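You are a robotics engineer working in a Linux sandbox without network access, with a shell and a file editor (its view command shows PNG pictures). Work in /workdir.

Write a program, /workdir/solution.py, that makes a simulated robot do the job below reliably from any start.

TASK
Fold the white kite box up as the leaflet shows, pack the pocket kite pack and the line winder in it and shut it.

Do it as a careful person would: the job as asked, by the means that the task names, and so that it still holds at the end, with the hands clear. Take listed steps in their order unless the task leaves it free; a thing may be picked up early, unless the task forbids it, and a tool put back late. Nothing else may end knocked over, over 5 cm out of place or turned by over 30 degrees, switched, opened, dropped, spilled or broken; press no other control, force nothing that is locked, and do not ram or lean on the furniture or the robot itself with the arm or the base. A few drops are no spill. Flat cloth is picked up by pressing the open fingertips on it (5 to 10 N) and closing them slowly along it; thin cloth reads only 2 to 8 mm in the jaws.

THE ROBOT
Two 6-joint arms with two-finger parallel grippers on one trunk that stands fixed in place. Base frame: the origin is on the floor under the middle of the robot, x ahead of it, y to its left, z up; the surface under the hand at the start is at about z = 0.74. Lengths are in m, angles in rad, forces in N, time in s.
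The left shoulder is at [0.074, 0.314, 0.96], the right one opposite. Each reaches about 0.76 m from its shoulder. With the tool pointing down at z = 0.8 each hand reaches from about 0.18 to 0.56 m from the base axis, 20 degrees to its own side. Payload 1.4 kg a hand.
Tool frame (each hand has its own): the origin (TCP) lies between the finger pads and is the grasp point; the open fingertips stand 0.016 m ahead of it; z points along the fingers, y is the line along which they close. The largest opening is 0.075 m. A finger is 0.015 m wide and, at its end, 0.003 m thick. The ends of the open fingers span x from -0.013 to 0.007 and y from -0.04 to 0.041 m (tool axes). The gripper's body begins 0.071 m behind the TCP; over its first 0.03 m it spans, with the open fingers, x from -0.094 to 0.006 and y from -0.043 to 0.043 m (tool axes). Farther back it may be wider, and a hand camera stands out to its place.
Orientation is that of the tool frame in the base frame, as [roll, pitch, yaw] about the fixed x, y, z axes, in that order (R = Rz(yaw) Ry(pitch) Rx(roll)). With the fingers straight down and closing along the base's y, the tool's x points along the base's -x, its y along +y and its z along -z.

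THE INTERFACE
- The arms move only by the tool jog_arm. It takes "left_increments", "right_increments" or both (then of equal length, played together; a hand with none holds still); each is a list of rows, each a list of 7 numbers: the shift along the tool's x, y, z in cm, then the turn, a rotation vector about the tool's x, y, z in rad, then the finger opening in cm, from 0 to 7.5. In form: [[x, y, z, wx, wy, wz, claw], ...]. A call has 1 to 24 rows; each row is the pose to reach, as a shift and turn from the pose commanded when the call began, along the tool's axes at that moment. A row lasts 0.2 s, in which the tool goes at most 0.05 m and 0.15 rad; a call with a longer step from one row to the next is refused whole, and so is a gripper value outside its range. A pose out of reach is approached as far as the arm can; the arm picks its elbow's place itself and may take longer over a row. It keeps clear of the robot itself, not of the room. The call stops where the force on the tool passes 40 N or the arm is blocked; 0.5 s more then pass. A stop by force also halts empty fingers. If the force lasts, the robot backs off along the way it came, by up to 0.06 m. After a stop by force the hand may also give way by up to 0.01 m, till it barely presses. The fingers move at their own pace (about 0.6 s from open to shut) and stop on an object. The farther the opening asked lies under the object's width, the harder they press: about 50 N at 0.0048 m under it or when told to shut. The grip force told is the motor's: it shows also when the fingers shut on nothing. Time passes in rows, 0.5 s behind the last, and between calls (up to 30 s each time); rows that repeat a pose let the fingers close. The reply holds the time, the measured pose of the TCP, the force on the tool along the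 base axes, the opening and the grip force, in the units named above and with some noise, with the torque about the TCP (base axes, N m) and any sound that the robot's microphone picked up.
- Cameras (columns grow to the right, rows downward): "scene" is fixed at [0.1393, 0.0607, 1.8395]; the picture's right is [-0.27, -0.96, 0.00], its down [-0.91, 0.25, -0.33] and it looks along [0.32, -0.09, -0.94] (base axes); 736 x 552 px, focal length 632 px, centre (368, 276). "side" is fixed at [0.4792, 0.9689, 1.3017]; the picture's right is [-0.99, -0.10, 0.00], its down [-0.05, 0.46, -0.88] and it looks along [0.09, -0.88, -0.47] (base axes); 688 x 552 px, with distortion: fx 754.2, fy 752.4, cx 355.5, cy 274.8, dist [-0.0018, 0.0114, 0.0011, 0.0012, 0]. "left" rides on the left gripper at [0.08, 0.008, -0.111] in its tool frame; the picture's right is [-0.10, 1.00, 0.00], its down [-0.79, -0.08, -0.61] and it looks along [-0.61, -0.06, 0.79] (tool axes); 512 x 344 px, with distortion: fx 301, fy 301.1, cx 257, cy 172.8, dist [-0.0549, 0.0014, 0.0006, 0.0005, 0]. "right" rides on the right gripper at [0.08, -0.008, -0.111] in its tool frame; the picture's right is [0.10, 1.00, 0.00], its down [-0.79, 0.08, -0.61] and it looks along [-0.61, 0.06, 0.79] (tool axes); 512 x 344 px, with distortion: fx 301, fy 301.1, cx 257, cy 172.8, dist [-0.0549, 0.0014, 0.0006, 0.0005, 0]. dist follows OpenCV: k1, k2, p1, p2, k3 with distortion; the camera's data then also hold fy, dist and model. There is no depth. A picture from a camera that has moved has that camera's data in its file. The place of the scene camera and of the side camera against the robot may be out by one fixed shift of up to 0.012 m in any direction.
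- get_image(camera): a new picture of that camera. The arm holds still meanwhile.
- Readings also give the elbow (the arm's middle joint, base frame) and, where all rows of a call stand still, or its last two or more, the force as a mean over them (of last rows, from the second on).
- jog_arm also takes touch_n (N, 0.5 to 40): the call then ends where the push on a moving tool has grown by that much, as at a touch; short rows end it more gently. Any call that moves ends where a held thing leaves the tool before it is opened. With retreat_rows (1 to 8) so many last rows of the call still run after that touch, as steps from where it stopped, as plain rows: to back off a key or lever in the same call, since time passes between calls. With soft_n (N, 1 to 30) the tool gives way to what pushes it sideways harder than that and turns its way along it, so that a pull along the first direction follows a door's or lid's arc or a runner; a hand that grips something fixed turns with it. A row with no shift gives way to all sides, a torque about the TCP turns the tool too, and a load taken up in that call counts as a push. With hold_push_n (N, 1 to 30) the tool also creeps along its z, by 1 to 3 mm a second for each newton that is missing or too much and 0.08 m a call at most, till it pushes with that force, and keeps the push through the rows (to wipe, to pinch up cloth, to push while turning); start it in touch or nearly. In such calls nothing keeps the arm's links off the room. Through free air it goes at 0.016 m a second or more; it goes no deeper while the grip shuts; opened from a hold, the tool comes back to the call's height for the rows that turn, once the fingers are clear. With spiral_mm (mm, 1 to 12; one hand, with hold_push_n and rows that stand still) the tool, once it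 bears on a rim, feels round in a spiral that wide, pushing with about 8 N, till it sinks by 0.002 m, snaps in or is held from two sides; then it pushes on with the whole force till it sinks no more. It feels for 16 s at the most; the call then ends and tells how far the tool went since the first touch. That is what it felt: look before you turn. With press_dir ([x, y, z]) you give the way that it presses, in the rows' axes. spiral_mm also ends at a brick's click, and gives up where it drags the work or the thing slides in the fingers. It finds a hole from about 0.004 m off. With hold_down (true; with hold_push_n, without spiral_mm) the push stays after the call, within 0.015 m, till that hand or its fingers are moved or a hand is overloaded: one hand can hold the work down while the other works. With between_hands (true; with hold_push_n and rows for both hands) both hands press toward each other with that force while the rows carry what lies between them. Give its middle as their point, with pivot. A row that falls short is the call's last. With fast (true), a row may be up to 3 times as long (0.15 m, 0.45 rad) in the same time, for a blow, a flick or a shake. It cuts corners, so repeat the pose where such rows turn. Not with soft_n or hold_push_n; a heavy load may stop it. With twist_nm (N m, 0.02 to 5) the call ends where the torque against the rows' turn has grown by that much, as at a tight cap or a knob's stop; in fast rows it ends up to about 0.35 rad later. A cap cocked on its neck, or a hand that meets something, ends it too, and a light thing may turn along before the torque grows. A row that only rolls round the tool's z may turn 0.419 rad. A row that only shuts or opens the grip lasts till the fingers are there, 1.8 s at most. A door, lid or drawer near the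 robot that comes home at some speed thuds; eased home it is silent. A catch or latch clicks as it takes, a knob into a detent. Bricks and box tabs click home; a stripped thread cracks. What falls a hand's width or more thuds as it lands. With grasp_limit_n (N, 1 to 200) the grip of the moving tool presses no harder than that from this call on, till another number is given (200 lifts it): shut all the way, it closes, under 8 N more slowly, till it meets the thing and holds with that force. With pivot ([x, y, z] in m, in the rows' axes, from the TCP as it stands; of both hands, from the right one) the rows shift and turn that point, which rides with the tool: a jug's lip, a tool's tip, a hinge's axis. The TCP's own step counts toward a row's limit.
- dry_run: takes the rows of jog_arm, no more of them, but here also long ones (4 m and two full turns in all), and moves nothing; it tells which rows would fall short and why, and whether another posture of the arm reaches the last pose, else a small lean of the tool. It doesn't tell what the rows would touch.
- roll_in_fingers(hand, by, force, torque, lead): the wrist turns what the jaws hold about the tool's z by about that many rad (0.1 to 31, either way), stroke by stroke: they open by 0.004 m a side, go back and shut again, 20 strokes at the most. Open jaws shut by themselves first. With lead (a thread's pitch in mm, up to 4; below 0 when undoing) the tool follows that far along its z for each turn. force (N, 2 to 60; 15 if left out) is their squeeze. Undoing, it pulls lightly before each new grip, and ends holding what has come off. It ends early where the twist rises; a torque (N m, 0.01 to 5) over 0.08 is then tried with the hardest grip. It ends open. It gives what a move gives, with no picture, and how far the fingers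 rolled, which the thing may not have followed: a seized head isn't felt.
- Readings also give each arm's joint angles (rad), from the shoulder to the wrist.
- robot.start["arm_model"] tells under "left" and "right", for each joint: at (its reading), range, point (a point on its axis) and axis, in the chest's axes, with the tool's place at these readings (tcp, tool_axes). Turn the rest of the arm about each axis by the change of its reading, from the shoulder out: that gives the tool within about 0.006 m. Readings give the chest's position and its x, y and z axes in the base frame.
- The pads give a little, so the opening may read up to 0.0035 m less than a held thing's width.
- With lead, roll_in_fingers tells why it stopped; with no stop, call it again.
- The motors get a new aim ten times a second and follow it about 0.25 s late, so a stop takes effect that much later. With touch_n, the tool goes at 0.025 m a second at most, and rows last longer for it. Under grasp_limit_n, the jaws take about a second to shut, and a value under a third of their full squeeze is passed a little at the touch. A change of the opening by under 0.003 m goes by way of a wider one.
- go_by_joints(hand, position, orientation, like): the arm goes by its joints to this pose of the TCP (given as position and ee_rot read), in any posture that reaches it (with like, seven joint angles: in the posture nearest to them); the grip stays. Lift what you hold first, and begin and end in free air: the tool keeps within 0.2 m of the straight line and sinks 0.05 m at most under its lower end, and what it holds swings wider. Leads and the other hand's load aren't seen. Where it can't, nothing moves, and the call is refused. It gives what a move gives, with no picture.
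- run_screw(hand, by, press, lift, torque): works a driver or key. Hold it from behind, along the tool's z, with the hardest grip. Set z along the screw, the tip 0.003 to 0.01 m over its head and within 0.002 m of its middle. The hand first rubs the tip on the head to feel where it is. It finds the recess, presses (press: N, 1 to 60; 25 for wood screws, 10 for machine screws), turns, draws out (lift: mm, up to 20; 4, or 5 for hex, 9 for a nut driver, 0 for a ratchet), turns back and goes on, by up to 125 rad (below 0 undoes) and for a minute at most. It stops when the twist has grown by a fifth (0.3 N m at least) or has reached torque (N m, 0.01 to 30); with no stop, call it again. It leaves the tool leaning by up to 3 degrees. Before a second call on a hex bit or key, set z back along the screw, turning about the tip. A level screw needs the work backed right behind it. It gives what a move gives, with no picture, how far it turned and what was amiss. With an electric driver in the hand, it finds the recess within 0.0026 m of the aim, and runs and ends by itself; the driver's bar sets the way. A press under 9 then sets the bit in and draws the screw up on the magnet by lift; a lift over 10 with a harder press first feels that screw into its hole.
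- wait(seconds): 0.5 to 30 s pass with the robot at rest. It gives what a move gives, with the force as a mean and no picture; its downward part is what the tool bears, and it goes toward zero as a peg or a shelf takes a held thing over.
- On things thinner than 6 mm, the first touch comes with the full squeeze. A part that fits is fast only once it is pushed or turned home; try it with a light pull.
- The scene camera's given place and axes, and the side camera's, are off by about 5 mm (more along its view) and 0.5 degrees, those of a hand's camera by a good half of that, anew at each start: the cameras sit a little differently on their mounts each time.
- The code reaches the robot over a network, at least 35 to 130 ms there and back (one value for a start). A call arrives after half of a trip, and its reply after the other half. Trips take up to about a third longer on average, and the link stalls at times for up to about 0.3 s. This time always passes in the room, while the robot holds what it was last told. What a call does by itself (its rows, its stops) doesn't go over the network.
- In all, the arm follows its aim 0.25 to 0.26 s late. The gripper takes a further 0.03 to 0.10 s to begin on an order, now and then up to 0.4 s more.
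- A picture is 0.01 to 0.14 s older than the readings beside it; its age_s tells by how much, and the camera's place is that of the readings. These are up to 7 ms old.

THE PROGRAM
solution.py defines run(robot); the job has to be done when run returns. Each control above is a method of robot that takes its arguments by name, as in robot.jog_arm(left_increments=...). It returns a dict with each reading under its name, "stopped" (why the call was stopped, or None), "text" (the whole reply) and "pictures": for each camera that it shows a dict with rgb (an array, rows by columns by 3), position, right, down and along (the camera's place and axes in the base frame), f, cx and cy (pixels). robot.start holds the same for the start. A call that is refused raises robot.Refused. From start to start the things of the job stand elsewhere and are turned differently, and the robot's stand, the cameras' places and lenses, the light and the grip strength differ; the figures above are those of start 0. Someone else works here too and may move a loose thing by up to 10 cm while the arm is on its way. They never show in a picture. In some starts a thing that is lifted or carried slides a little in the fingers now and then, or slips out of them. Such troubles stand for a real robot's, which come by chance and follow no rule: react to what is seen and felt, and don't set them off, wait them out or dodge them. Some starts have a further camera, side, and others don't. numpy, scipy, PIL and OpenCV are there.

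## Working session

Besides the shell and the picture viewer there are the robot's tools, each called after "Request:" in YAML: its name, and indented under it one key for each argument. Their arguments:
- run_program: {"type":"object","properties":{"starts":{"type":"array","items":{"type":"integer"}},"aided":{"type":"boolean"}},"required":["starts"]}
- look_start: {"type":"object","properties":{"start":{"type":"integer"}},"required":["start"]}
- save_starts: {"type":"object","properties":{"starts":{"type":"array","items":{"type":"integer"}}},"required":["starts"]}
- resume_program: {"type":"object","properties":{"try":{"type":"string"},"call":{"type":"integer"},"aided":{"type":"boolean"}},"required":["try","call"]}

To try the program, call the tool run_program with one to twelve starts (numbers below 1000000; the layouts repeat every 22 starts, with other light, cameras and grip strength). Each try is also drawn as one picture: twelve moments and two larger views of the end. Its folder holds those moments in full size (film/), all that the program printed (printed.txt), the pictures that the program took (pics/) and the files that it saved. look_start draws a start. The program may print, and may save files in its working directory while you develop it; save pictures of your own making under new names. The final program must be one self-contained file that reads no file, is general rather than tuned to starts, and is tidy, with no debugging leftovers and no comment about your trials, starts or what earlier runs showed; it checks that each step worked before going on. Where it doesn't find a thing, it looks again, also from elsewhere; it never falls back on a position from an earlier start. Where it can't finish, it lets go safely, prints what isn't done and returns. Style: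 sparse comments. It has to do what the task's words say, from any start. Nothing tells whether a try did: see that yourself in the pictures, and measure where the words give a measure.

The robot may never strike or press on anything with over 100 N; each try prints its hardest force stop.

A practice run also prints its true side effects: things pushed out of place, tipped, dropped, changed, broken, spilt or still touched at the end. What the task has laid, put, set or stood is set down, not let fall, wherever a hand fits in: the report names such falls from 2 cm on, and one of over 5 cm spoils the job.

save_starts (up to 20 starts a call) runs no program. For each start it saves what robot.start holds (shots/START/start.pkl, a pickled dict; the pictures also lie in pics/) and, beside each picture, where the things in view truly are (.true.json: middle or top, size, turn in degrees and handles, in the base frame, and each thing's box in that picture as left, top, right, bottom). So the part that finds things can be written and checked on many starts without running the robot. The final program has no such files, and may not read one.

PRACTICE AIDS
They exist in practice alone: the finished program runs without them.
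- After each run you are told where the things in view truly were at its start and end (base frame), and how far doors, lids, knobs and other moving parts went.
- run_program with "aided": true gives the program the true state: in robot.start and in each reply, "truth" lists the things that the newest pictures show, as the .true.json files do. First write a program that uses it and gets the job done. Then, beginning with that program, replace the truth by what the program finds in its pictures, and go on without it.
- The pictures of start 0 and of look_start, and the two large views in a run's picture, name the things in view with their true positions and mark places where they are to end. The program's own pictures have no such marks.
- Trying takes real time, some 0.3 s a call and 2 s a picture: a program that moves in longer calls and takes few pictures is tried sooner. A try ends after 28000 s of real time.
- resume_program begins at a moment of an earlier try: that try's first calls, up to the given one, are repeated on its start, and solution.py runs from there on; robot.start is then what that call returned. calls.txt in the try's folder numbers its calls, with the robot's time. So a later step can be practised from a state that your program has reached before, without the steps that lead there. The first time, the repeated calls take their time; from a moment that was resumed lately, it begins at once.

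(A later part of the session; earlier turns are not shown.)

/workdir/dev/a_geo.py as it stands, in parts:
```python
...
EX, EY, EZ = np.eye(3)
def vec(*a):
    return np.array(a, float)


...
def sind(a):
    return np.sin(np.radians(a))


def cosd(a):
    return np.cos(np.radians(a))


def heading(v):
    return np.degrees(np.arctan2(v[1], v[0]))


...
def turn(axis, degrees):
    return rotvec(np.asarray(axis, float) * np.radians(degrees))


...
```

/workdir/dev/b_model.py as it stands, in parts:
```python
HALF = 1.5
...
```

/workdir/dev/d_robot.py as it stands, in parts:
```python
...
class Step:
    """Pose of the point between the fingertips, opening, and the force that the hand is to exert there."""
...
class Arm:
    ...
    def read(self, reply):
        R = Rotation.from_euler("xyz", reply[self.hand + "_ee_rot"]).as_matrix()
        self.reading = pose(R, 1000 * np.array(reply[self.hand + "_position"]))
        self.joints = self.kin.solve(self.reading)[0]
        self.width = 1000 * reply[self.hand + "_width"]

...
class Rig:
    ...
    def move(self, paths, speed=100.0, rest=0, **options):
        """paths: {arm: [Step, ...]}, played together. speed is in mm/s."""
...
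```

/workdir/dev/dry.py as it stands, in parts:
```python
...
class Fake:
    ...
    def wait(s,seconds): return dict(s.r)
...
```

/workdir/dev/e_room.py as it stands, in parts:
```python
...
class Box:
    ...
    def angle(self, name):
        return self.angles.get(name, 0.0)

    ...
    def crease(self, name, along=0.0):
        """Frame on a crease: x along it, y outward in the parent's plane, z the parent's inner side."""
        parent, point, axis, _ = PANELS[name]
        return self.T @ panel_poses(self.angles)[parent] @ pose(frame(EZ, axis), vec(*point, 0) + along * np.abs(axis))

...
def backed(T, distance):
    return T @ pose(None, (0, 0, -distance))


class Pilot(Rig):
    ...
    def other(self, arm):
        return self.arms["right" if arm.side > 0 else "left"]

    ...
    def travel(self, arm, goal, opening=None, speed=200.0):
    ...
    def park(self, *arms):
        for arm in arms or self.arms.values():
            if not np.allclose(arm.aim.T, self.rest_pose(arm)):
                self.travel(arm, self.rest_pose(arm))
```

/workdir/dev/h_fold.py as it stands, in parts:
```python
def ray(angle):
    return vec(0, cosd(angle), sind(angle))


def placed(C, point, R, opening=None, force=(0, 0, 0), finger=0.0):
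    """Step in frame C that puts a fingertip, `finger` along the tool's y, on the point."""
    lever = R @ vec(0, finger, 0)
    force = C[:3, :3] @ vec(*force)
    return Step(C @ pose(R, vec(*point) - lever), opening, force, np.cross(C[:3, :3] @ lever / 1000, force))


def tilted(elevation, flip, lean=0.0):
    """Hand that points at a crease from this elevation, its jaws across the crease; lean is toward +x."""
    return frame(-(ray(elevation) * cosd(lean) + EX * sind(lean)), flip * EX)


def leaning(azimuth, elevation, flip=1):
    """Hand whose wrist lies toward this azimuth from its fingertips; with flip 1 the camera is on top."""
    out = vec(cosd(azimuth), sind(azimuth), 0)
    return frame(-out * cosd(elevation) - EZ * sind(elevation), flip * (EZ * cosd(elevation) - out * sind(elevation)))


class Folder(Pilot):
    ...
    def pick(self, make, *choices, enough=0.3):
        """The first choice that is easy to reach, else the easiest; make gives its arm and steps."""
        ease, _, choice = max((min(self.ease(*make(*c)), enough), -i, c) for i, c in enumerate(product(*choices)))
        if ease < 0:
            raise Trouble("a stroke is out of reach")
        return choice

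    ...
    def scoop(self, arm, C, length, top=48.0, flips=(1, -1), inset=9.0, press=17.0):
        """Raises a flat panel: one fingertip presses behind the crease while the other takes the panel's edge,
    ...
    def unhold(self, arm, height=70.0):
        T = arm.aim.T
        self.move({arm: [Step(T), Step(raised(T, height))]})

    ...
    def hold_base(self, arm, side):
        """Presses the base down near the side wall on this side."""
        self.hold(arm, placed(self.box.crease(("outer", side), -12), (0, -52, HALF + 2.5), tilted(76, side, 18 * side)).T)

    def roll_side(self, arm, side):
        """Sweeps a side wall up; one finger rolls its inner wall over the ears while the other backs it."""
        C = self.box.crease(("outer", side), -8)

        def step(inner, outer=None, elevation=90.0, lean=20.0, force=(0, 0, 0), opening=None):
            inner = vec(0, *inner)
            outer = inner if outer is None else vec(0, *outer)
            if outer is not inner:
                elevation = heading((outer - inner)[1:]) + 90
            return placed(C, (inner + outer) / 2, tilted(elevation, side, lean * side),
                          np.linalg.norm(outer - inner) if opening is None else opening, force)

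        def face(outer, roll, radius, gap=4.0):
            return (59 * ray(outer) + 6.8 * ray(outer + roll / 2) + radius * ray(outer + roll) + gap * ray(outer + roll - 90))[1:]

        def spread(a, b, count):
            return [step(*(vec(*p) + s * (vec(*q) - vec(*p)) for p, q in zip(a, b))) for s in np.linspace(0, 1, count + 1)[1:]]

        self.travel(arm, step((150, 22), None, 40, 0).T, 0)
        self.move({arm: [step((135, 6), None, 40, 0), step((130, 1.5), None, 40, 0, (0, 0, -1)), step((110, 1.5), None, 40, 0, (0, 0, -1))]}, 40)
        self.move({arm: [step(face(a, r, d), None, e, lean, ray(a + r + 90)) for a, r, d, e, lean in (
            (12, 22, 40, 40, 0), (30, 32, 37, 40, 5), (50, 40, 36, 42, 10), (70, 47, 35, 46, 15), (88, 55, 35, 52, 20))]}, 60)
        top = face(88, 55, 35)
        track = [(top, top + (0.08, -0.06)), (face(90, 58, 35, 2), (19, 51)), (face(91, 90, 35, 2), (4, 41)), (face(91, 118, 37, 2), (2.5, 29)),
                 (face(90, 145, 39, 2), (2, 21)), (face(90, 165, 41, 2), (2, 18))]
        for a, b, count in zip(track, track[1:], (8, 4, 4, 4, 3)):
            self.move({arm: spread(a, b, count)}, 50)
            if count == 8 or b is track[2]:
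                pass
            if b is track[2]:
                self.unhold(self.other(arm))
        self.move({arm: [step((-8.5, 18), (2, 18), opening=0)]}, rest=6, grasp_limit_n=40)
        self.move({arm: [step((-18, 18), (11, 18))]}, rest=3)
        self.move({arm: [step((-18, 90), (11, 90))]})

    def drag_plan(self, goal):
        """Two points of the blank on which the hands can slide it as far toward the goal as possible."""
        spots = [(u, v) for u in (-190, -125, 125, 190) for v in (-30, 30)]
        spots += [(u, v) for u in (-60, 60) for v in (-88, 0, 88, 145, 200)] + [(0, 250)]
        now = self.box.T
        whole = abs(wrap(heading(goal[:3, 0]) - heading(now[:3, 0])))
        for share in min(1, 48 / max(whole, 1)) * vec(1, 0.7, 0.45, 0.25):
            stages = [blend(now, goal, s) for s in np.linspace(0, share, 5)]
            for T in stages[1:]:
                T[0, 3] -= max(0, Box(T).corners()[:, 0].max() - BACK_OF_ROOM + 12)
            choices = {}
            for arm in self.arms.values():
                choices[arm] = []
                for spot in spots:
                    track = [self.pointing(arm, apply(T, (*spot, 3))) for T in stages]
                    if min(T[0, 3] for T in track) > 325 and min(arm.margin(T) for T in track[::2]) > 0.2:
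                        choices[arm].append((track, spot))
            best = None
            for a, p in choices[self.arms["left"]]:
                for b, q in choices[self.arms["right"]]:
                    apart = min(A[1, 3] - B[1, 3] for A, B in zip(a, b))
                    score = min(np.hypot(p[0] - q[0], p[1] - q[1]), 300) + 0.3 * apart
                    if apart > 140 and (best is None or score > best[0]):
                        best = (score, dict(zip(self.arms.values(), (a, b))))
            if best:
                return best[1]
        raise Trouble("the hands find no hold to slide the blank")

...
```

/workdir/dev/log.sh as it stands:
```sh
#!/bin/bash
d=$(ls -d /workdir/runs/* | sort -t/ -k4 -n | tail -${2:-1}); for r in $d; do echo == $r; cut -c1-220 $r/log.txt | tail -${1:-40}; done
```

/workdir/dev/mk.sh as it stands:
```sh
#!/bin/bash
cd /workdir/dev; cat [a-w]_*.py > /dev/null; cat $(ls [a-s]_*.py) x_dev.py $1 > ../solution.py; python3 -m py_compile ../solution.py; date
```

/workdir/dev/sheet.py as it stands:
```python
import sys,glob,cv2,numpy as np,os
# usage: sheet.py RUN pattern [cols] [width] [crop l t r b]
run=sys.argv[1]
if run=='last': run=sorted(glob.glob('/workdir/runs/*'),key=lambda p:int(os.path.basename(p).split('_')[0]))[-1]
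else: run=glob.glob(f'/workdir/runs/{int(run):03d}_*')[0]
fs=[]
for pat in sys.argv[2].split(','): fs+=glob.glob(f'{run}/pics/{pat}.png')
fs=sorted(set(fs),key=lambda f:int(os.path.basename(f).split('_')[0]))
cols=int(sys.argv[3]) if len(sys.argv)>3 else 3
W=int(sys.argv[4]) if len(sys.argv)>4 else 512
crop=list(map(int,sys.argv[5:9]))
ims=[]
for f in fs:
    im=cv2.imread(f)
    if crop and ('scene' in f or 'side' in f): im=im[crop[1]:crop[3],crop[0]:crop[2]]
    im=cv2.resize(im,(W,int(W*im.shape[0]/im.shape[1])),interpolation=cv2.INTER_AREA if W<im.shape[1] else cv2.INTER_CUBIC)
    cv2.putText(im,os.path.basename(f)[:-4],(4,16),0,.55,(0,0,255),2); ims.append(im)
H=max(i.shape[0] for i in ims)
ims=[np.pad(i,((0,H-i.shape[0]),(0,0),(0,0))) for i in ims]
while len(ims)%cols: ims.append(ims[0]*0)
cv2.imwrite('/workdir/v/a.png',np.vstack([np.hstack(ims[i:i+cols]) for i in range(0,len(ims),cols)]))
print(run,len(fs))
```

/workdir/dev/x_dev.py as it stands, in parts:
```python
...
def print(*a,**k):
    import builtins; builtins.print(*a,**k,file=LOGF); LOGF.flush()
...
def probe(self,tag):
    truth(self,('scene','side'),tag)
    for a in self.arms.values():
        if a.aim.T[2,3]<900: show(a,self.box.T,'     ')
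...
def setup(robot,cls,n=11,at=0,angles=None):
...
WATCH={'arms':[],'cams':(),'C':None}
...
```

Request:
resume_program:
  try: "033_start11"
  call: 210
  aided: true

```text
start 11: the program ran to its end; ended at 476 s after 65 calls; force stops 0; side effects: none; picture: runs/034_start11/film.png
truly, at the start (base frame, m): white kite box middle [0.427, 0.127, 0.741], turned -88.0 degrees; pocket kite pack middle [0.482, 0.465, 0.749], turned -140.0 degrees; white kite box inside top [0.431, 0.127, 0.743], turned -88.0 degrees; line winder middle [0.51, -0.203, 0.748], turned 90.0 degrees; white kite box left inner wall middle [0.419, 0.315, 0.741], turned to 0.0 degrees (shut 90.0, open 0.0); white kite box left wall top middle [0.421, 0.282, 0.741], turned to 0.0 degrees (shut 90.0, open 0.0); white kite box left front ear middle [0.338, 0.238, 0.741], turned to -0.0 degrees (shut 90.0, open 0.0); white kite box left outer wall middle [0.422, 0.25, 0.741], turned to -0.0 degrees (shut 90.0, open 0.0); white kite box right inner wall middle [0.435, -0.061, 0.741], turned to 0.0 degrees (shut 90.0, open 0.0)
truly, at the end (base frame, m): white kite box middle [0.405, 0.032, 0.741], turned -94.0 degrees; pocket kite pack middle [0.482, 0.465, 0.749], turned -140.0 degrees; white kite box inside top [0.409, 0.031, 0.743], turned -94.0 degrees; line winder middle [0.506, -0.227, 0.748], turned 104.0 degrees; white kite box left inner wall middle [0.419, 0.219, 0.742], turned to 0.1 degrees (shut 90.0, open 0.0); white kite box right inner wall middle [0.395, -0.118, 0.818], turned to 1.0 degrees (shut 90.0, open 0.0); white kite box left wall top middle [0.417, 0.187, 0.742], turned to 0.1 degrees (shut 90.0, open 0.0); white kite box left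 front ear middle [0.37, 0.125, 0.776], turned to 87.5 degrees (shut 90.0, open 0.0); white kite box right wall top middle [0.396, -0.098, 0.792], turned to -1.1 degrees (shut 90.0, open 0.0); white kite box left outer wall middle [0.414, 0.154, 0.742], turned to 0.1 degrees (shut 90.0, open 0.0); white kite box left lid wing middle [0.517, 0.128, 0.846], turned to 0.1 degrees (shut 90.0, open 0.0); white kite box left back ear middle [0.457, 0.12, 0.777], turned to 85.9 degrees (shut 90.0, open 0.0); white kite box right outer wall middle [0.398, -0.079, 0.765], turned to 53.7 degrees (shut 90.0, open 0.0); white kite box right front ear middle [0.357, -0.058, 0.776], turned to 82.2 degrees (shut 90.0, open 0.0); white kite box right lid wing middle [0.502, -0.079, 0.846], turned to -0.3 degrees (shut 90.0, open 0.0); white kite box right back ear middle [0.444, -0.063, 0.777], turned to 85.0 degrees (shut 90.0, open 0.0)
truly, parts that move: white kite box left inner wall turns from 90 (shut) to 0 (open) degrees: 0 at the start, 0 to 0.1 on the way, 0.1 at the end; white kite box left wall top turns from 90 (shut) to 0 (open) degrees: 0 at the start, 0 to 0.1 on the way, 0.1 at the end; white kite box left front ear turns from 90 (shut) to 0 (open) degrees: -0 at the start, -9.6 to 151.3 on the way, 87.5 at the end; white kite box left outer wall turns from 90 (shut) to 0 (open) degrees: -0 at the start, -0 to 0.1 on the way, 0.1 at the end; white kite box right inner wall turns from 90 (shut) to 0 (open) degrees: 0 at the start, -5.1 to 33.8 on the way, 1 at the end; white kite box right front ear turns from 90 (shut) to 0 (open) degrees: -9.6 at the start, -9.6 to 156.2 on the way, 82.2 at the end; white kite box front wall turns from 90 (shut) to 0 (open) degrees: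 85.4 at the start, 69.4 to 86.6 on the way, 71 at the end; white kite box right wall top turns from 90 (shut) to 0 (open) degrees: 0.1 at the start, -15.5 to 14.6 on the way, -1.1 at the end
```

```bash
cd /workdir; dev/log.sh 70 | cut -c1-190 | sed 's/fe-=[0-9]* be-=[0-9]*//'; python3 dev/sheet.py last '*right' 4 360
```

```text
== /workdir/runs/034_start11
214  [399.0, 1.0] -91 front=78 back=74 fe+=91 be+=85 
  NOTE 223 ['stopped in row 3 (right hand): the held thing left the tool; the commanded pose is now the measured one']
True
232 scooped [399.0, -1.0] -91 front=78 back=73 fe+=91 be+=85 i+=14 
      r tip [194.2 -33.4  83.5] aim [188.  -32.   86.7] F [-1.3  2.5  0.7] w 72.4
238  [399.0, -1.0] -91 front=78 back=73 fe+=91 be+=85 i+=14 
    238 r w 0.0 tips [  9.4 152.3  18.1] [  9.4 152.3  18.1] err [ 1.4  2.2 -3.9] rot [ 0.   0.3 -0.1] F [0. 0. 0.]
241  [399.0, -1.0] -91 front=78 back=73 fe+=91 be+=85 i+=16 
    241 r w 0.0 tips [  4.1 119.   -1.5] [  4.1 119.   -1.5] err [-3.9  9.  -3. ] rot [ 0.6  1.  -0.6] F [ 0.1 -4.1 -0.3]
244  [399.0, -1.0] -91 front=78 back=73 fe+=108 be+=102 o+=94 t+=15 i+=33 
    244 r w 0.0 tips [  8.9 -22.   87.6] [  8.9 -22.   87.6] err [ 0.9  4.4 -1.8] rot [-0.4  0.1 -0.4] F [ 0.2 -2.7 -0.6]
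247  [399.0, -1.0] -91 front=78 back=73 fe+=91 be+=88 o+=87 i+=16 
    247 r w 61.4 tips [  0.8 -38.7  99.5] [-1.1 10.3 62.5] err [-8.1 -7.7 12.9] rot [-3.2  2.3  0.5] F [-1.5 -1.1 -3.2]
250  [399.0, -1.0] -91 front=76 back=71 fe+=137 be+=122 o+=98 t+=-2 i+=13 
    250 r w 50.8 tips [  1.6 -46.7  89. ] [ 0.6 -3.5 62.2] err [-6.9 -6.6 22.5] rot [-3.6  1.9  0.2] F [ -5.9  -7.  -12.1]
253  [399.0, -1.0] -91 front=75 back=70 fe+=136 be+=122 o+=98 t+=-2 i+=12 
256  [403.0, 10.0] -89 front=73 back=68 fe+=138 be+=124 o+=100 t+=-3 i+=10 
    256 r w 46.3 tips [ -4.5 -57.7  84.2] [ -6.5 -16.9  62.3] err [-13.5 -18.4  35.6] rot [-6.5  3.7  1. ] F [ -8.2  -8.  -16.4]
259  [408.0, 18.0] -88 front=72 back=66 fe+=141 be+=127 o+=101 t+=-7 i+=3 
    259 r w 33.7 tips [-11.1 -58.   75.8] [-12.8 -27.3  62.1] err [-20.  -28.4  43.4] rot [-8.3  4.8  1.3] F [ -8.5  -7.  -17.5]
262  [412.0, 23.0] -88 front=71 back=65 fe+=143 be+=130 o+=102 t+=-5 i+=-4 
    262 r w 21.8 tips [-16.8 -53.3  68.9] [-17.8 -32.4  62.7] err [-25.3 -34.2  46.4] rot [-8.9  6.   1.4] F [ -8.4  -6.  -18.5]
265  [417.0, 27.0] -89 front=69 back=65 fe+=138 be+=128 o+=102 t+=-16 i+=-5 
    265 r w 2.5 tips [-21.7 -39.7  63.4] [-21.8 -37.3  63.1] err [-29.8 -35.3  45.2] rot [-8.3  7.1  1. ] F [ -6.9  -4.6 -17.6]
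268  [417.0, 27.0] -89 front=69 back=65 fe+=105 be+=102 o+=95 i+=-2 
    268 r w 29.2 tips [-21.9 -60.   69.1] [-22.8 -31.2  64.4] err [-30.4 -42.1  48.8] rot [-9.4  7.2  1.2] F [ -6.2  -3.4 -17.2]
271  [405.0, 32.0] -94 front=71 back=65 fe+=82 be+=85 o+=70 i+=2 
    271 r w 29.5 tips [ 12.9 -16.2  84.7] [13.1 13.3 84.7] err [ 5.   2.1 -5.3] rot [ 0.  -0.1 -0.5] F [-2.3 -1.6  0.3]
275 end [405.0, 32.0] -94 front=71 back=65 fe+=82 be+=85 o+=54 
/workdir/runs/034_start11 12
```

View /workdir/v/a.png

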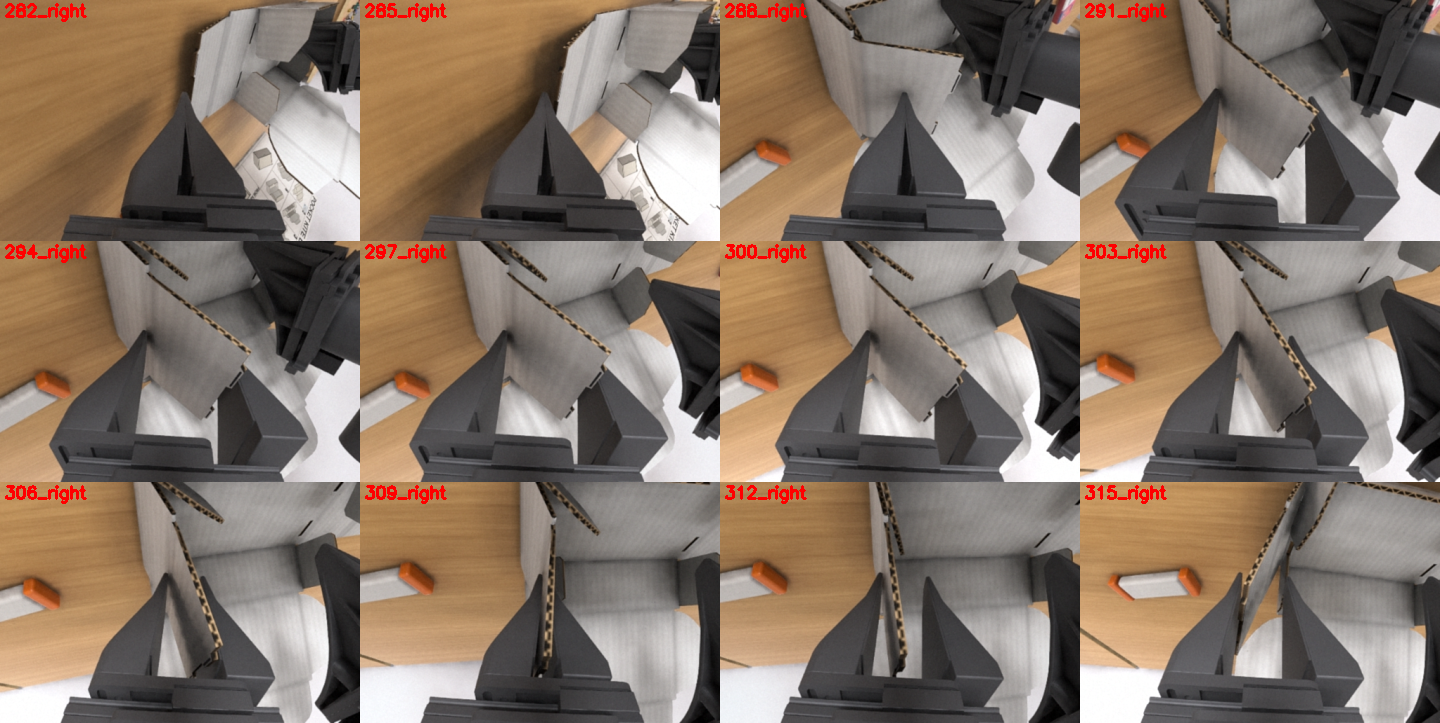

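```bash
cd /workdir/dev && python3 - <<'E'
s=open('h_fold.py').read()
a=s.index('    def roll_side('); b=s.index('    def drag_plan(')
s=s[:a]+'''    def roll_side(self, arm, side):
        """Sweeps a side wall up; one finger rolls its inner wall over the ears while the other backs it."""
        C = self.box.crease(("outer", side), -8)

        def step(inner, elevation, opening=0.0, lean=20.0, force=(0, 0, 0)):
            return placed(C, (0, *inner), tilted(elevation, side, lean * side), opening, force, side * opening / 2)

        def face(outer, roll, radius, gap=3.0):
            return (59 * ray(outer) + 6.8 * ray(outer + roll / 2) + radius * ray(outer + roll) + gap * ray(outer + roll - 90))[1:]

        def span(inner, outer):
            return step(inner, heading(outer - inner) + 90, np.linalg.norm(outer - inner))

        self.travel(arm, step((150, 22), 40, 0, 0).T, 0)
        self.move({arm: [step((135, 6), 40, 0, 0)] + [step((y, 1.5), 40, 0, 0, (0, 0, -1)) for y in (130, 112)]}, 40)
        self.move({arm: [step(face(12, 22, 40), 40, 0, 0), step(face(25, 30, 38), 42, 0, 5)]}, 60)
        self.move({arm: [Step(arm.aim.T, 64)]}, rest=4)
        self.move({arm: [step(face(a, r, 40), e, 64, lean) for a, r, e, lean in ((48, 38, 44, 12), (68, 46, 46, 17), (83, 56, 50, 20), (87, 72, 53, 20))]}, 60)
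        track = [(face(88, 90, 40), (5, 32)), (face(89, 118, 41), (2.5, 24)), (face(90, 145, 42), (1.5, 19)), (face(90, 165, 43), (1.5, 17))]
        self.move({arm: [span(*track[0])]}, 50)
        self.unhold(self.other(arm))
        for a, b in zip(track, track[1:]):
            self.move({arm: [span(*(vec(*p) + s * (vec(*q) - vec(*p)) for p, q in zip(a, b))) for s in (0.33, 0.67, 1)]}, 40)
        middle = step((-3.4, 18), 90).T
        self.move({arm: [Step(middle, 0)]}, rest=6, grasp_limit_n=40)
        self.move({arm: [Step(middle, 30)]}, rest=3)
        self.move({arm: [Step(backed(middle, 75))]})

'''+s[b:]
open('h_fold.py','w').write(s)
E
cat > e1.py <<'E'
def run(robot):
    job,L,R=setup(robot,Folder,at=232,angles={'front':78,'back':74,('front ear',1):91,('front ear',-1):88,('back ear',1):85,('back ear',-1):86,('inner',1):14})
    s,arm=1,R
    job.hold_base(job.other(arm),-s)
    WATCH.update(arms=[arm],cams=('scene','right'),C=job.box.crease(('outer',s)))
    job.roll_side(arm,s); WATCH.update(arms=[])
    job.park(); job.probe('end')
E
./mk.sh e1.py; python3 dry.py 400 0 -90 2>&1 | grep -v '^[0-9]'
```

```text
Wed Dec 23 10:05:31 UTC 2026
 cpu 1.2
```

Request:
resume_program:
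  try: "034_start11"
  call: 232
  aided: true

```text
start 11: the program ran to its end; ended at 479 s after 50 calls; force stops 0; side effects: gift box right side is still touched; gift box right inner is still touched; picture: runs/035_start11/film.png
truly, at the start (base frame, m): white kite box middle [0.427, 0.127, 0.741], turned -88.0 degrees; pocket kite pack middle [0.482, 0.465, 0.749], turned -140.0 degrees; white kite box inside top [0.431, 0.127, 0.743], turned -88.0 degrees; line winder middle [0.51, -0.203, 0.748], turned 90.0 degrees; white kite box left inner wall middle [0.419, 0.315, 0.741], turned to 0.0 degrees (shut 90.0, open 0.0); white kite box left wall top middle [0.421, 0.282, 0.741], turned to 0.0 degrees (shut 90.0, open 0.0); white kite box left front ear middle [0.338, 0.238, 0.741], turned to -0.0 degrees (shut 90.0, open 0.0); white kite box left outer wall middle [0.422, 0.25, 0.741], turned to -0.0 degrees (shut 90.0, open 0.0); white kite box right inner wall middle [0.435, -0.061, 0.741], turned to 0.0 degrees (shut 90.0, open 0.0)
truly, at the end (base frame, m): white kite box middle [0.263, -0.279, 0.877], turned -67.0 degrees; pocket kite pack middle [0.482, 0.465, 0.749], turned -140.0 degrees; line winder middle [0.506, -0.227, 0.748], turned 104.0 degrees; white kite box right front ear middle [0.314, -0.339, 0.945], turned to 89.3 degrees (shut 90.0, open 0.0); white kite box right wall top middle [0.352, -0.334, 0.916], turned to 36.0 degrees (shut 90.0, open 0.0); white kite box right outer wall middle [0.325, -0.349, 0.909], turned to 88.4 degrees (shut 90.0, open 0.0); white kite box right inner wall middle [0.328, -0.323, 0.906], turned to 102.8 degrees (shut 90.0, open 0.0); white kite box front wall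 middle [0.268, -0.258, 0.943], turned to 76.9 degrees (shut 90.0, open 0.0); white kite box back wall middle [0.309, -0.274, 0.825], turned to 76.3 degrees (shut 90.0, open 0.0); white kite box right lid wing middle [0.427, -0.333, 0.851], turned to -0.3 degrees (shut 90.0, open 0.0); white kite box lid middle [0.387, -0.241, 0.825], turned to -0.9 degrees (shut 90.0, open 0.0); white kite box left front ear middle [0.245, -0.178, 0.898], turned to 87.4 degrees (shut 90.0, open 0.0); white kite box left back ear middle [0.27, -0.188, 0.825], turned to 85.8 degrees (shut 90.0, open 0.0); white kite box tuck flap middle [0.461, -0.21, 0.824], turned to -0.6 degrees (shut 90.0, open 0.0); white kite box left outer wall middle [0.217, -0.169, 0.846], turned to 0.8 degrees (shut 90.0, open 0.0); white kite box left lid wing middle [0.348, -0.149, 0.798], turned to 0.2 degrees (shut 90.0, open 0.0)
truly, parts that move: white kite box left inner wall turns from 90 (shut) to 0 (open) degrees: 0 at the start, 0 to 0 on the way, 0 at the end; white kite box left wall top turns from 90 (shut) to 0 (open) degrees: 0 at the start, 0 to 0 on the way, -0 at the end; white kite box left front ear turns from 90 (shut) to 0 (open) degrees: -0 at the start, -0 to 88 on the way, 87.4 at the end; white kite box left outer wall turns from 90 (shut) to 0 (open) degrees: -0 at the start, -0 to 2.7 on the way, 0.8 at the end; white kite box right inner wall turns from 90 (shut) to 0 (open) degrees: 0 at the start, -1.1 to 112.5 on the way, 102.8 at the end; white kite box right wall top turns from 90 (shut) to 0 (open) degrees: 0.1 at the start, -1.5 to 56.8 on the way, 36 at the end; white kite box right lid wing turns from 90 (shut) to 0 (open) degrees: -0.3 at the start, -0.3 to -0.3 on the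 way, -0.3 at the end; white kite box right front ear turns from 90 (shut) to 0 (open) degrees: 90.9 at the start, 89.3 to 117.9 on the way, 89.3 at the end
```

```bash
cd /workdir; dev/log.sh 70 | cut -c1-190 | sed 's/fe-=[0-9]* be-=[0-9]*//'; python3 dev/sheet.py last '*right' 4 360
```

```text
== /workdir/runs/035_start11
236  [399.0, -1.0] -91 front=78 back=73 fe+=91 be+=85 i+=14 
242  [399.0, -1.0] -91 front=78 back=73 fe+=91 be+=85 i+=14 
    242 r w 0.0 tips [  9.3 150.8  21.1] [  9.3 150.8  21.1] err [ 1.3  0.8 -0.9] rot [ 0.2 -0.1  0.2] F [-0.  -0.1 -0. ]
245  [399.0, -1.0] -91 front=78 back=73 fe+=91 be+=85 i+=16 
    245 r w 0.0 tips [  5.2 117.4  -1.4] [  5.2 117.4  -1.4] err [-2.8  5.4 -2.9] rot [ 0.7  0.3 -0.2] F [ 1.1 -1.5  0.8]
248  [399.0, -1.0] -91 front=78 back=73 fe+=91 be+=85 o+=23 t+=9 i+=27 
    248 r w 0.0 tips [ 6.4 87.6 54.1] [ 6.4 87.6 54.1] err [-1.6  4.6 -4.7] rot [ 1.   0.3 -0.2] F [ 0.2 -1.   1.2]
251  [399.0, -1.0] -91 front=78 back=73 fe+=91 be+=85 o+=44 t+=8 i+=25 
    251 r w 64.0 tips [ 6.6 65.8 77.6] [  6.8 109.7  31. ] err [-1.3  4.8 -4.4] rot [ 1.3  0.2 -0.4] F [ 0.1 -1.1  0.5]
254  [399.0, -1.0] -91 front=78 back=73 fe+=117 be+=106 o+=95 t+=26 i+=36 
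    254 r w 64.0 tips [  7.  -32.8  81.7] [ 7.6 18.5 43.3] err [-0.7  4.2  0. ] rot [ 0.2 -0.2 -0.5] F [-0.5 -2.3 -1.4]
257  [399.0, -1.0] -91 front=78 back=73 fe+=118 be+=106 o+=95 t+=43 i+=35 
    257 r w 60.0 tips [  6.  -40.8  71.6] [ 6.1  6.8 34.9] err [-2.   1.7  3.1] rot [-0.2  0.4 -0.4] F [-1.  -2.  -2.7]
260  [399.0, 0.0] -91 front=78 back=73 fe+=113 be+=104 o+=94 t+=44 i+=35 
263  [402.0, 8.0] -91 front=78 back=74 fe+=102 be+=103 o+=93 t+=57 i+=45 
    263 r w 50.8 tips [  2.1 -49.3  58.2] [ 1.3 -4.9 33.5] err [-6.3 -7.  10.5] rot [-2.4  1.1  0.4] F [-1.2 -1.7 -3.2]
266  [404.0, 13.0] -91 front=78 back=73 fe+=95 be+=95 o+=91 t+=40 i+=96 
    266 r w 34.6 tips [  0.6 -44.   41.9] [  0.  -11.1  31.2] err [ -7.7 -11.8  12.9] rot [-2.8  1.6  0.6] F [-2.  -1.4 -4.6]
269  [405.0, 14.0] -91 front=78 back=74 fe+=90 be+=89 o+=89 t+=38 i+=110 
    269 r w 25.2 tips [  0.5 -37.5  38.8] [  0.2 -12.6  34.5] err [ -7.7 -15.4  18.6] rot [-4.4  1.4  0.4] F [-3.8 -2.8 -9.2]
272  [405.0, 14.0] -91 front=78 back=75 fe+=90 be+=89 o+=90 t+=38 i+=112 
    272 r w 23.4 tips [  0.6 -36.4  37.9] [  0.3 -13.1  35.6] err [ -7.6 -21.3  18.8] rot [-5.5  1.7  0.6] F [-3.8 -2.2 -9.4]
275  [405.0, 8.0] -91 front=78 back=76 fe+=89 be+=89 o+=89 t+=36 i+=111 
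    275 r w 30.6 tips [ -2.3 -36.2  33.1] [-2.4 -5.7 31. ] err [-10.3 -17.5  14. ] rot [-3.9  2.   0.1] F [-1.4 -0.7 -4.8]
  NOTE 276 ['stopped in row 4 (right hand): the held thing left the tool; the commanded pose is now the measured one']
278  tilt 17 tilt 17 [362.0, -12.0] -89 front=78 back=76 fe+=89 be+=89 o+=89 t+=36 i+=109  o-=3
    278 r w 29.8 tips [ 30.8 -18.4  82.3] [30.9 11.4 82.1] err [0. 0. 0.] rot [0. 0. 0.] F [0. 0. 0.]
282 end tilt 76 tilt 76 [263.0, -279.0] -67 front=77 back=76 fe+=89 be+=89 o+=88 t+=36 i+=103 
/workdir/runs/035_start11 13
```

View /workdir/v/a.png

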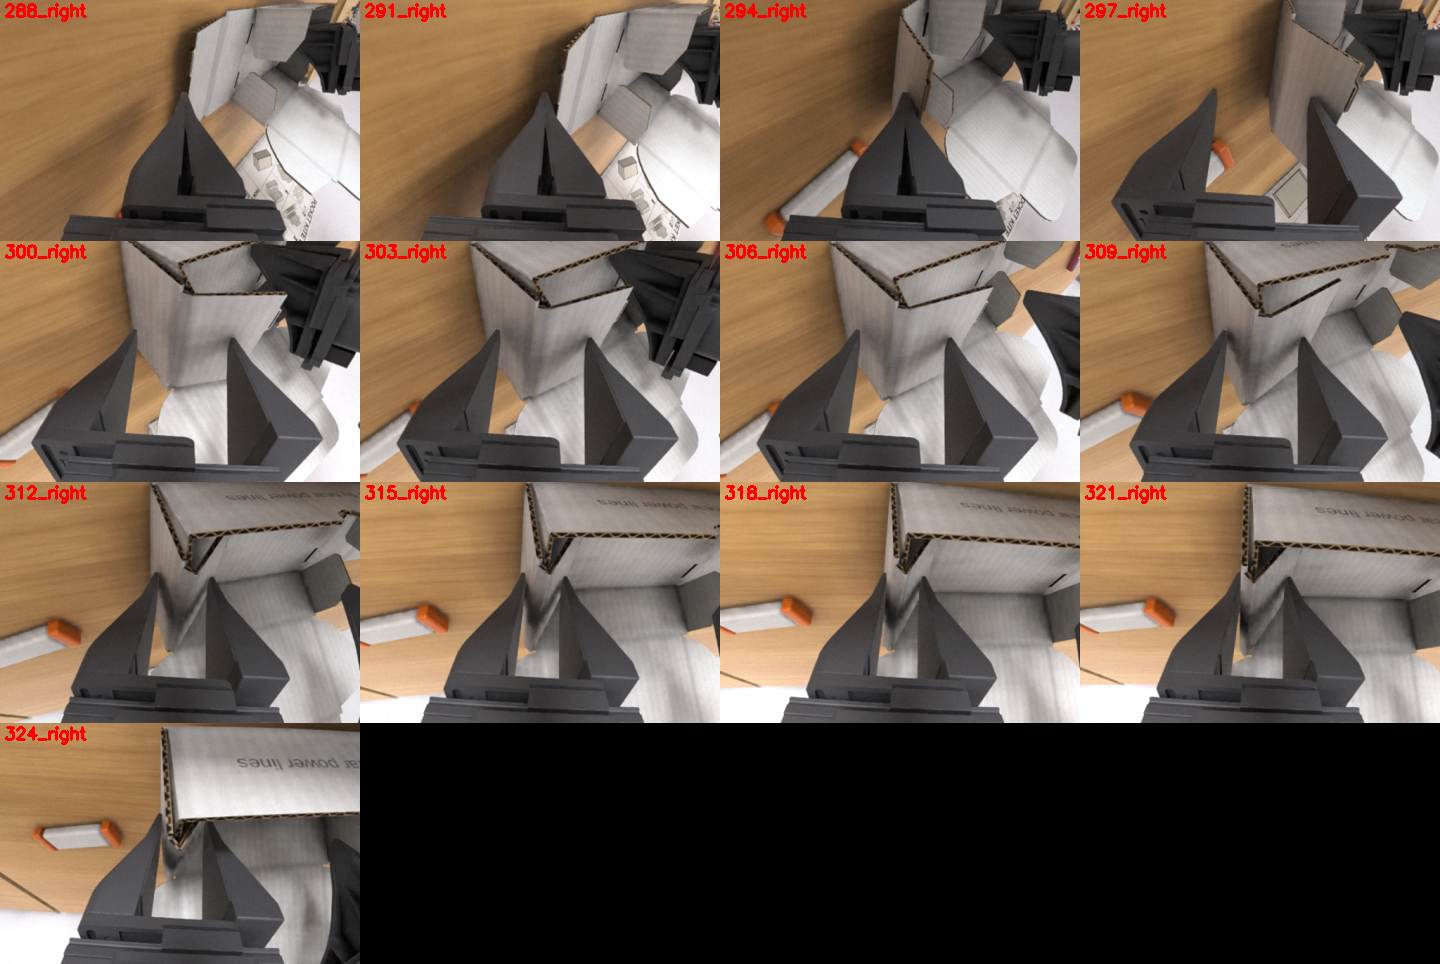

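```bash
cd /workdir/dev && python3 - <<'E'
s=open('h_fold.py').read()
a=s.index('    def roll_side(')
s=s[:a]+'''    def nudge_wall(self, arm, wall, end=102.0):
        """Pushes a long wall upright again from outside."""
        C, start = self.box.crease(wall), self.box.angle(wall)

        def step(angle, along, azimuth, roll, push=0.0):
            R = leaning(azimuth, 52) @ turn(EZ, roll)
            gap = HALF + np.abs(ray(angle + 90) @ R) @ vec(7.5, 3, 0)
            return placed(C, along * EX + 42 * ray(angle) + gap * ray(angle - 90), R, 0, push * ray(angle + 90))

        hold = self.pick(lambda *hold: (arm, [step(a, *hold) for a in (start - 25, end)]), (40, -40, 70, -70), (90, 60, 120, 30, 150), (90, -90))
        print(hold)
        self.travel(arm, step(start - 25, *hold).T, 0)
        self.move({arm: [step(start - 5, *hold), step(90, *hold, 1), step(end, *hold, 3)]}, 40, rest=10)
        self.probe("nudged")
        self.move({arm: [step(start, *hold), step(start - 25, *hold)]}, 40)

'''+s[a:]
open('h_fold.py','w').write(s)
E
cat > e1.py <<'E'
def run(robot):
    job,L,R=setup(robot,Folder,at=210,angles={'front':78,'back':74,('front ear',1):91,('front ear',-1):88,('back ear',1):85,('back ear',-1):86})
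    job.hold_base(L,-1)
    job.nudge_wall(R,'front'); job.probe('let go')
    job.nudge_wall(R,'back'); job.probe('let go')
    job.unhold(L); job.park(); job.probe('end')
E
./mk.sh e1.py; python3 dry.py 400 0 -90 2>&1 | tail
```

```text
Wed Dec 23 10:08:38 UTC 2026
    try: runpy.run_path('/workdir/solution.py')['run'](Fake())
         ~~~~~~~~~~~~~~~~~~~~~~~~~~~~~~~~~~~~~~~~~~~~~^^^^^^^^
  File "/workdir/solution.py", line 940, in run
    job.nudge_wall(R,'back'); job.probe('let go')
    ~~~~~~~~~~~~~~^^^^^^^^^^
  File "/workdir/solution.py", line 788, in nudge_wall
    hold = self.pick(lambda *hold: (arm, [step(a, *hold) for a in (start - 25, end)]), (40, -40, 70, -70), (90, 60, 120, 30, 150), (90, -90))
  File "/workdir/solution.py", line 643, in pick
    raise Trouble("a stroke is out of reach")
<run_path>.Trouble: a stroke is out of reach
```

```bash
cd /workdir/dev && python3 - <<'E'
s=open('h_fold.py').read()
a=s.index('    def nudge_wall('); b=s.index('    def roll_side(')
s=s[:a]+'''    def press_ears(self, arm, side, press=11.0):
        """Presses on the top edges of two ears and draws them together, which stands both long walls upright."""
        R = leaning(90 - 90 * side, 80, -1)

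        def step(share, height=0.0, force=0.0):
            tilts = [(1 - share) * (90 - self.box.angle(wall)) - 2 * share for wall in ("front", "back")]
            (a, za), (b, zb) = [(54 - 36 * cosd(t) + 49.2 * sind(t), 2.5 + 49.2 * cosd(t) + 36 * sind(t)) for t in tilts]
            return placed(self.box.T, (90 * side, (b - a) / 2, (za + zb) / 2 + height), R, min(a + b, 75), -force * EZ)

        self.travel(arm, step(0, 35).T, step(0).opening)
        self.move({arm: [step(0, 7), step(0), step(0, 0, press)]}, 28)
        self.move({arm: [step(s, 0, press) for s in np.linspace(0, 1, 6)[1:]]}, 15, rest=4, grasp_limit_n=15)

'''+s[b:]
open('h_fold.py','w').write(s)
E
cat > e1.py <<'E'
def run(robot):
    job,L,R=setup(robot,Folder,at=210,angles={'front':78,'back':74,('front ear',1):91,('front ear',-1):88,('back ear',1):85,('back ear',-1):86})
    WATCH.update(arms=[L],cams=('scene','side','left'))
    job.press_ears(L,-1); robot.wait(seconds=5)
    job.unhold(L); WATCH.update(arms=[]); job.park(); job.probe('end')
E
./mk.sh e1.py; python3 dry.py 400 0 -90 2>&1 | grep -v '^[0-9]'
```

```text
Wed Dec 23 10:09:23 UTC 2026
 cpu 0.9
```

Request:
resume_program:
  try: "033_start11"
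  call: 210
  aided: true

```text
start 11: the program ran to its end; ended at 427 s after 25 calls; force stops 0; side effects: none; picture: runs/036_start11/film.png
truly, at the start (base frame, m): white kite box middle [0.427, 0.127, 0.741], turned -88.0 degrees; pocket kite pack middle [0.482, 0.465, 0.749], turned -140.0 degrees; white kite box inside top [0.431, 0.127, 0.743], turned -88.0 degrees; line winder middle [0.51, -0.203, 0.748], turned 90.0 degrees; white kite box left inner wall middle [0.419, 0.315, 0.741], turned to 0.0 degrees (shut 90.0, open 0.0); white kite box left wall top middle [0.421, 0.282, 0.741], turned to 0.0 degrees (shut 90.0, open 0.0); white kite box left front ear middle [0.338, 0.238, 0.741], turned to -0.0 degrees (shut 90.0, open 0.0); white kite box left outer wall middle [0.422, 0.25, 0.741], turned to -0.0 degrees (shut 90.0, open 0.0); white kite box right inner wall middle [0.435, -0.061, 0.741], turned to 0.0 degrees (shut 90.0, open 0.0)
truly, at the end (base frame, m): white kite box middle [0.399, 0.001, 0.741], turned -91.0 degrees; pocket kite pack middle [0.482, 0.465, 0.749], turned -140.0 degrees; white kite box inside top [0.403, 0.001, 0.743], turned -91.0 degrees; line winder middle [0.506, -0.227, 0.748], turned 104.0 degrees; white kite box right inner wall middle [0.396, -0.187, 0.742], turned to -0.0 degrees (shut 90.0, open 0.0); white kite box left inner wall middle [0.402, 0.189, 0.742], turned to 0.0 degrees (shut 90.0, open 0.0); white kite box right wall top middle [0.396, -0.155, 0.742], turned to 0.1 degrees (shut 90.0, open 0.0); white kite box right lid wing middle [0.471, -0.104, 0.855], turned to -0.3 degrees (shut 90.0, open 0.0); white kite box left wall top middle [0.401, 0.157, 0.742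], turned to -0.0 degrees (shut 90.0, open 0.0); white kite box left lid wing middle [0.474, 0.104, 0.855], turned to 0.1 degrees (shut 90.0, open 0.0); white kite box right outer wall middle [0.397, -0.122, 0.742], turned to 0.0 degrees (shut 90.0, open 0.0); white kite box right front ear middle [0.363, -0.088, 0.772], turned to 90.9 degrees (shut 90.0, open 0.0); white kite box left front ear middle [0.366, 0.093, 0.772], turned to 87.9 degrees (shut 90.0, open 0.0); white kite box left outer wall middle [0.401, 0.124, 0.742], turned to 0.1 degrees (shut 90.0, open 0.0); white kite box right back ear middle [0.433, -0.091, 0.773], turned to 85.0 degrees (shut 90.0, open 0.0); white kite box left back ear middle [0.436, 0.092, 0.773], turned to 86.4 degrees (shut 90.0, open 0.0)
truly, parts that move: white kite box left inner wall turns from 90 (shut) to 0 (open) degrees: 0 at the start, 0 to 0 on the way, 0 at the end; white kite box left wall top turns from 90 (shut) to 0 (open) degrees: 0 at the start, 0 to 0 on the way, -0 at the end; white kite box left front ear turns from 90 (shut) to 0 (open) degrees: -0 at the start, -0 to 88.1 on the way, 87.9 at the end; white kite box left outer wall turns from 90 (shut) to 0 (open) degrees: -0 at the start, -0 to 0.1 on the way, 0.1 at the end; white kite box right inner wall turns from 90 (shut) to 0 (open) degrees: 0 at the start, 0 to 0 on the way, -0 at the end; white kite box right wall top turns from 90 (shut) to 0 (open) degrees: 0.1 at the start, 0.1 to 0.1 on the way, 0.1 at the end; white kite box right lid wing turns from 90 (shut) to 0 (open) degrees: -0.3 at the start, -0.3 to -0.3 on the way, -0.3 at the end; white kite box right front ear turns from 90 (shut) to 0 (open) degrees: 90.9 at the start, 90.9 to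 90.9 on the way, 90.9 at the end
```

```bash
cd /workdir; dev/log.sh 70 | cut -c1-190; python3 dev/sheet.py last '*left' 4 360
```

```text
== /workdir/runs/036_start11
214  [399.0, 1.0] -91 front=78 back=74 fe+=91 be+=85 fe-=88 be-=86
218  [399.0, 1.0] -91 front=78 back=74 fe+=91 be+=85 fe-=88 be-=86
    218 l w 61.6 tips [-91.6  31.1  93.1] [-91.3 -30.5  93.5] err [-1.5 -1.8 -0.6] rot [-0.3  0.2  0.2] F [ 0.4  0.5 -0.2]
222  [399.0, 1.0] -91 front=78 back=78 fe+=91 be+=85 fe-=88 be-=86
    222 l w 61.1 tips [-87.1  30.9  60.2] [-87.7 -30.2  60.6] err [ 2.6 -1.7  1.5] rot [-0.3 -0.3 -0.5] F [ -0.1  -0.1 -11.5]
  NOTE 223 ['the left forearm leant on something, up to 8 N']
226  [399.0, 1.0] -91 front=86 back=86 lid=-4 fe+=91 be+=85 fe-=88 be-=92
    226 l w 32.9 tips [-82.6  19.9  54.5] [-82.4 -13.   54.1] err [7.5 3.5 3.9] rot [ 0.7 -1.8  0.4] F [  0.    0.3 -12.5]
  NOTE 227 ['the left forearm leant on something, up to 7 N']
230  [399.0, 1.0] -91 front=85 back=82 fe+=91 be+=85 fe-=88 be-=86
    230 l w 33.1 tips [-89.3  14.5 118.2] [-89.1 -18.6 118.5] err [ 0.8 -2.  -2. ] rot [-0.6 -0.3  0.4] F [0.1 0.2 0.5]
234 end [399.0, 1.0] -91 front=85 back=82 fe+=91 be+=85 fe-=88 be-=86
/workdir/runs/036_start11 4
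```

View /workdir/v/a.png

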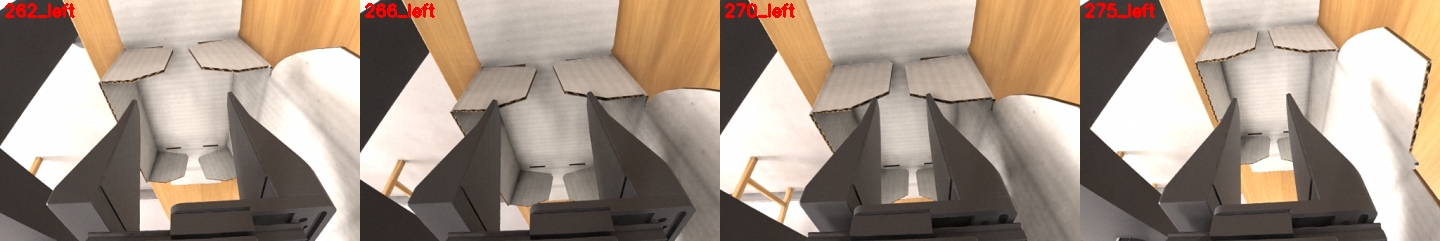

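```bash
cd /workdir/dev && python3 - <<'E'
s=open('h_fold.py').read()
s=s.replace('''        self.move({arm: [span(*track[0])]}, 50)
        self.unhold(self.other(arm))
''','''        self.move({arm: [span(*track[0])]}, 50)
''').replace('''        self.move({arm: [Step(middle, 30)]}, rest=3)
''','''        self.move({arm: [Step(middle, 50)]}, rest=3)
''')
open('h_fold.py','w').write(s)
E
cat > e1.py <<'E'
def run(robot):
    job,L,R=setup(robot,Folder,at=234,angles={'front':85,'back':82,('front ear',1):91,('front ear',-1):88,('back ear',1):85,('back ear',-1):86})
    s,arm=1,R
    print(job.scoop(arm,job.box.crease(('inner',s),-32),56.4,31,(s,))); job.probe('scooped')
    job.hold_base(job.other(arm),-s)
    WATCH.update(arms=[arm],cams=('scene',),C=job.box.crease(('outer',s)))
    job.roll_side(arm,s); WATCH.update(arms=[])
    job.unhold(L); job.park(); job.probe('end')
E
./mk.sh e1.py; python3 dry.py 400 0 -90 2>&1 | grep -v '^[0-9]'
```

```text
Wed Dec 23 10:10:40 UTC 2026
False
 cpu 1.4
```

Request:
resume_program:
  try: "036_start11"
  call: 234
  aided: true

```text
start 11: the program ran to its end; ended at 495 s after 50 calls; force stops 0; side effects: none; picture: runs/037_start11/film.png
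truly, at the start (base frame, m): white kite box middle [0.427, 0.127, 0.741], turned -88.0 degrees; pocket kite pack middle [0.482, 0.465, 0.749], turned -140.0 degrees; white kite box inside top [0.431, 0.127, 0.743], turned -88.0 degrees; line winder middle [0.51, -0.203, 0.748], turned 90.0 degrees; white kite box left inner wall middle [0.419, 0.315, 0.741], turned to 0.0 degrees (shut 90.0, open 0.0); white kite box left wall top middle [0.421, 0.282, 0.741], turned to 0.0 degrees (shut 90.0, open 0.0); white kite box left front ear middle [0.338, 0.238, 0.741], turned to -0.0 degrees (shut 90.0, open 0.0); white kite box left outer wall middle [0.422, 0.25, 0.741], turned to -0.0 degrees (shut 90.0, open 0.0); white kite box right inner wall middle [0.435, -0.061, 0.741], turned to 0.0 degrees (shut 90.0, open 0.0)
truly, at the end (base frame, m): white kite box middle [0.357, 0.026, 0.741], turned -71.0 degrees; pocket kite pack middle [0.482, 0.465, 0.749], turned -140.0 degrees; white kite box inside top [0.361, 0.028, 0.743], turned -71.0 degrees; line winder middle [0.506, -0.225, 0.748], turned 102.0 degrees; white kite box left lid wing middle [0.397, 0.15, 0.854], turned to 0.1 degrees (shut 90.0, open 0.0); white kite box left inner wall middle [0.295, 0.204, 0.742], turned to 0.0 degrees (shut 90.0, open 0.0); white kite box left wall top middle [0.305, 0.173, 0.742], turned to -0.0 degrees (shut 90.0, open 0.0); white kite box left back ear middle [0.362, 0.125, 0.774], turned to 86.0 degrees (shut 90.0, open 0.0); white kite box right wall top middle [0.402, -0.102, 0.787], turned to 33.1 degrees (shut 90.0, open 0.0); white kite box left outer wall middle [0.316, 0.142, 0.742], turned to 0.0 degrees (shut 90.0, open 0.0); white kite box right inner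 wall middle [0.395, -0.081, 0.808], turned to 63.4 degrees (shut 90.0, open 0.0); white kite box left front ear middle [0.293, 0.103, 0.772], turned to 80.0 degrees (shut 90.0, open 0.0); white kite box right front ear middle [0.354, -0.07, 0.772], turned to 89.9 degrees (shut 90.0, open 0.0); white kite box tuck flap middle [0.446, 0.058, 0.932], turned to -0.6 degrees (shut 90.0, open 0.0); white kite box right outer wall middle [0.395, -0.081, 0.763], turned to 45.3 degrees (shut 90.0, open 0.0); white kite box lid middle [0.431, 0.052, 0.853], turned to 0.3 degrees (shut 90.0, open 0.0)
truly, parts that move: white kite box left inner wall turns from 90 (shut) to 0 (open) degrees: 0 at the start, 0 to 0 on the way, 0 at the end; white kite box left wall top turns from 90 (shut) to 0 (open) degrees: 0 at the start, 0 to 0 on the way, -0 at the end; white kite box left front ear turns from 90 (shut) to 0 (open) degrees: -0 at the start, -0 to 88.1 on the way, 80 at the end; white kite box left outer wall turns from 90 (shut) to 0 (open) degrees: -0 at the start, -0 to 0.1 on the way, 0 at the end; white kite box right inner wall turns from 90 (shut) to 0 (open) degrees: 0 at the start, -1.2 to 119.4 on the way, 63.4 at the end; white kite box right wall top turns from 90 (shut) to 0 (open) degrees: 0.1 at the start, -0.8 to 68.8 on the way, 33.1 at the end; white kite box right lid wing turns from 90 (shut) to 0 (open) degrees: -0.3 at the start, -0.3 to 5.6 on the way, 1.3 at the end; white kite box right front ear turns from 90 (shut) to 0 (open) degrees: 90.9 at the start, 89.9 to 101.6 on the way, 89.9 at the end
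```

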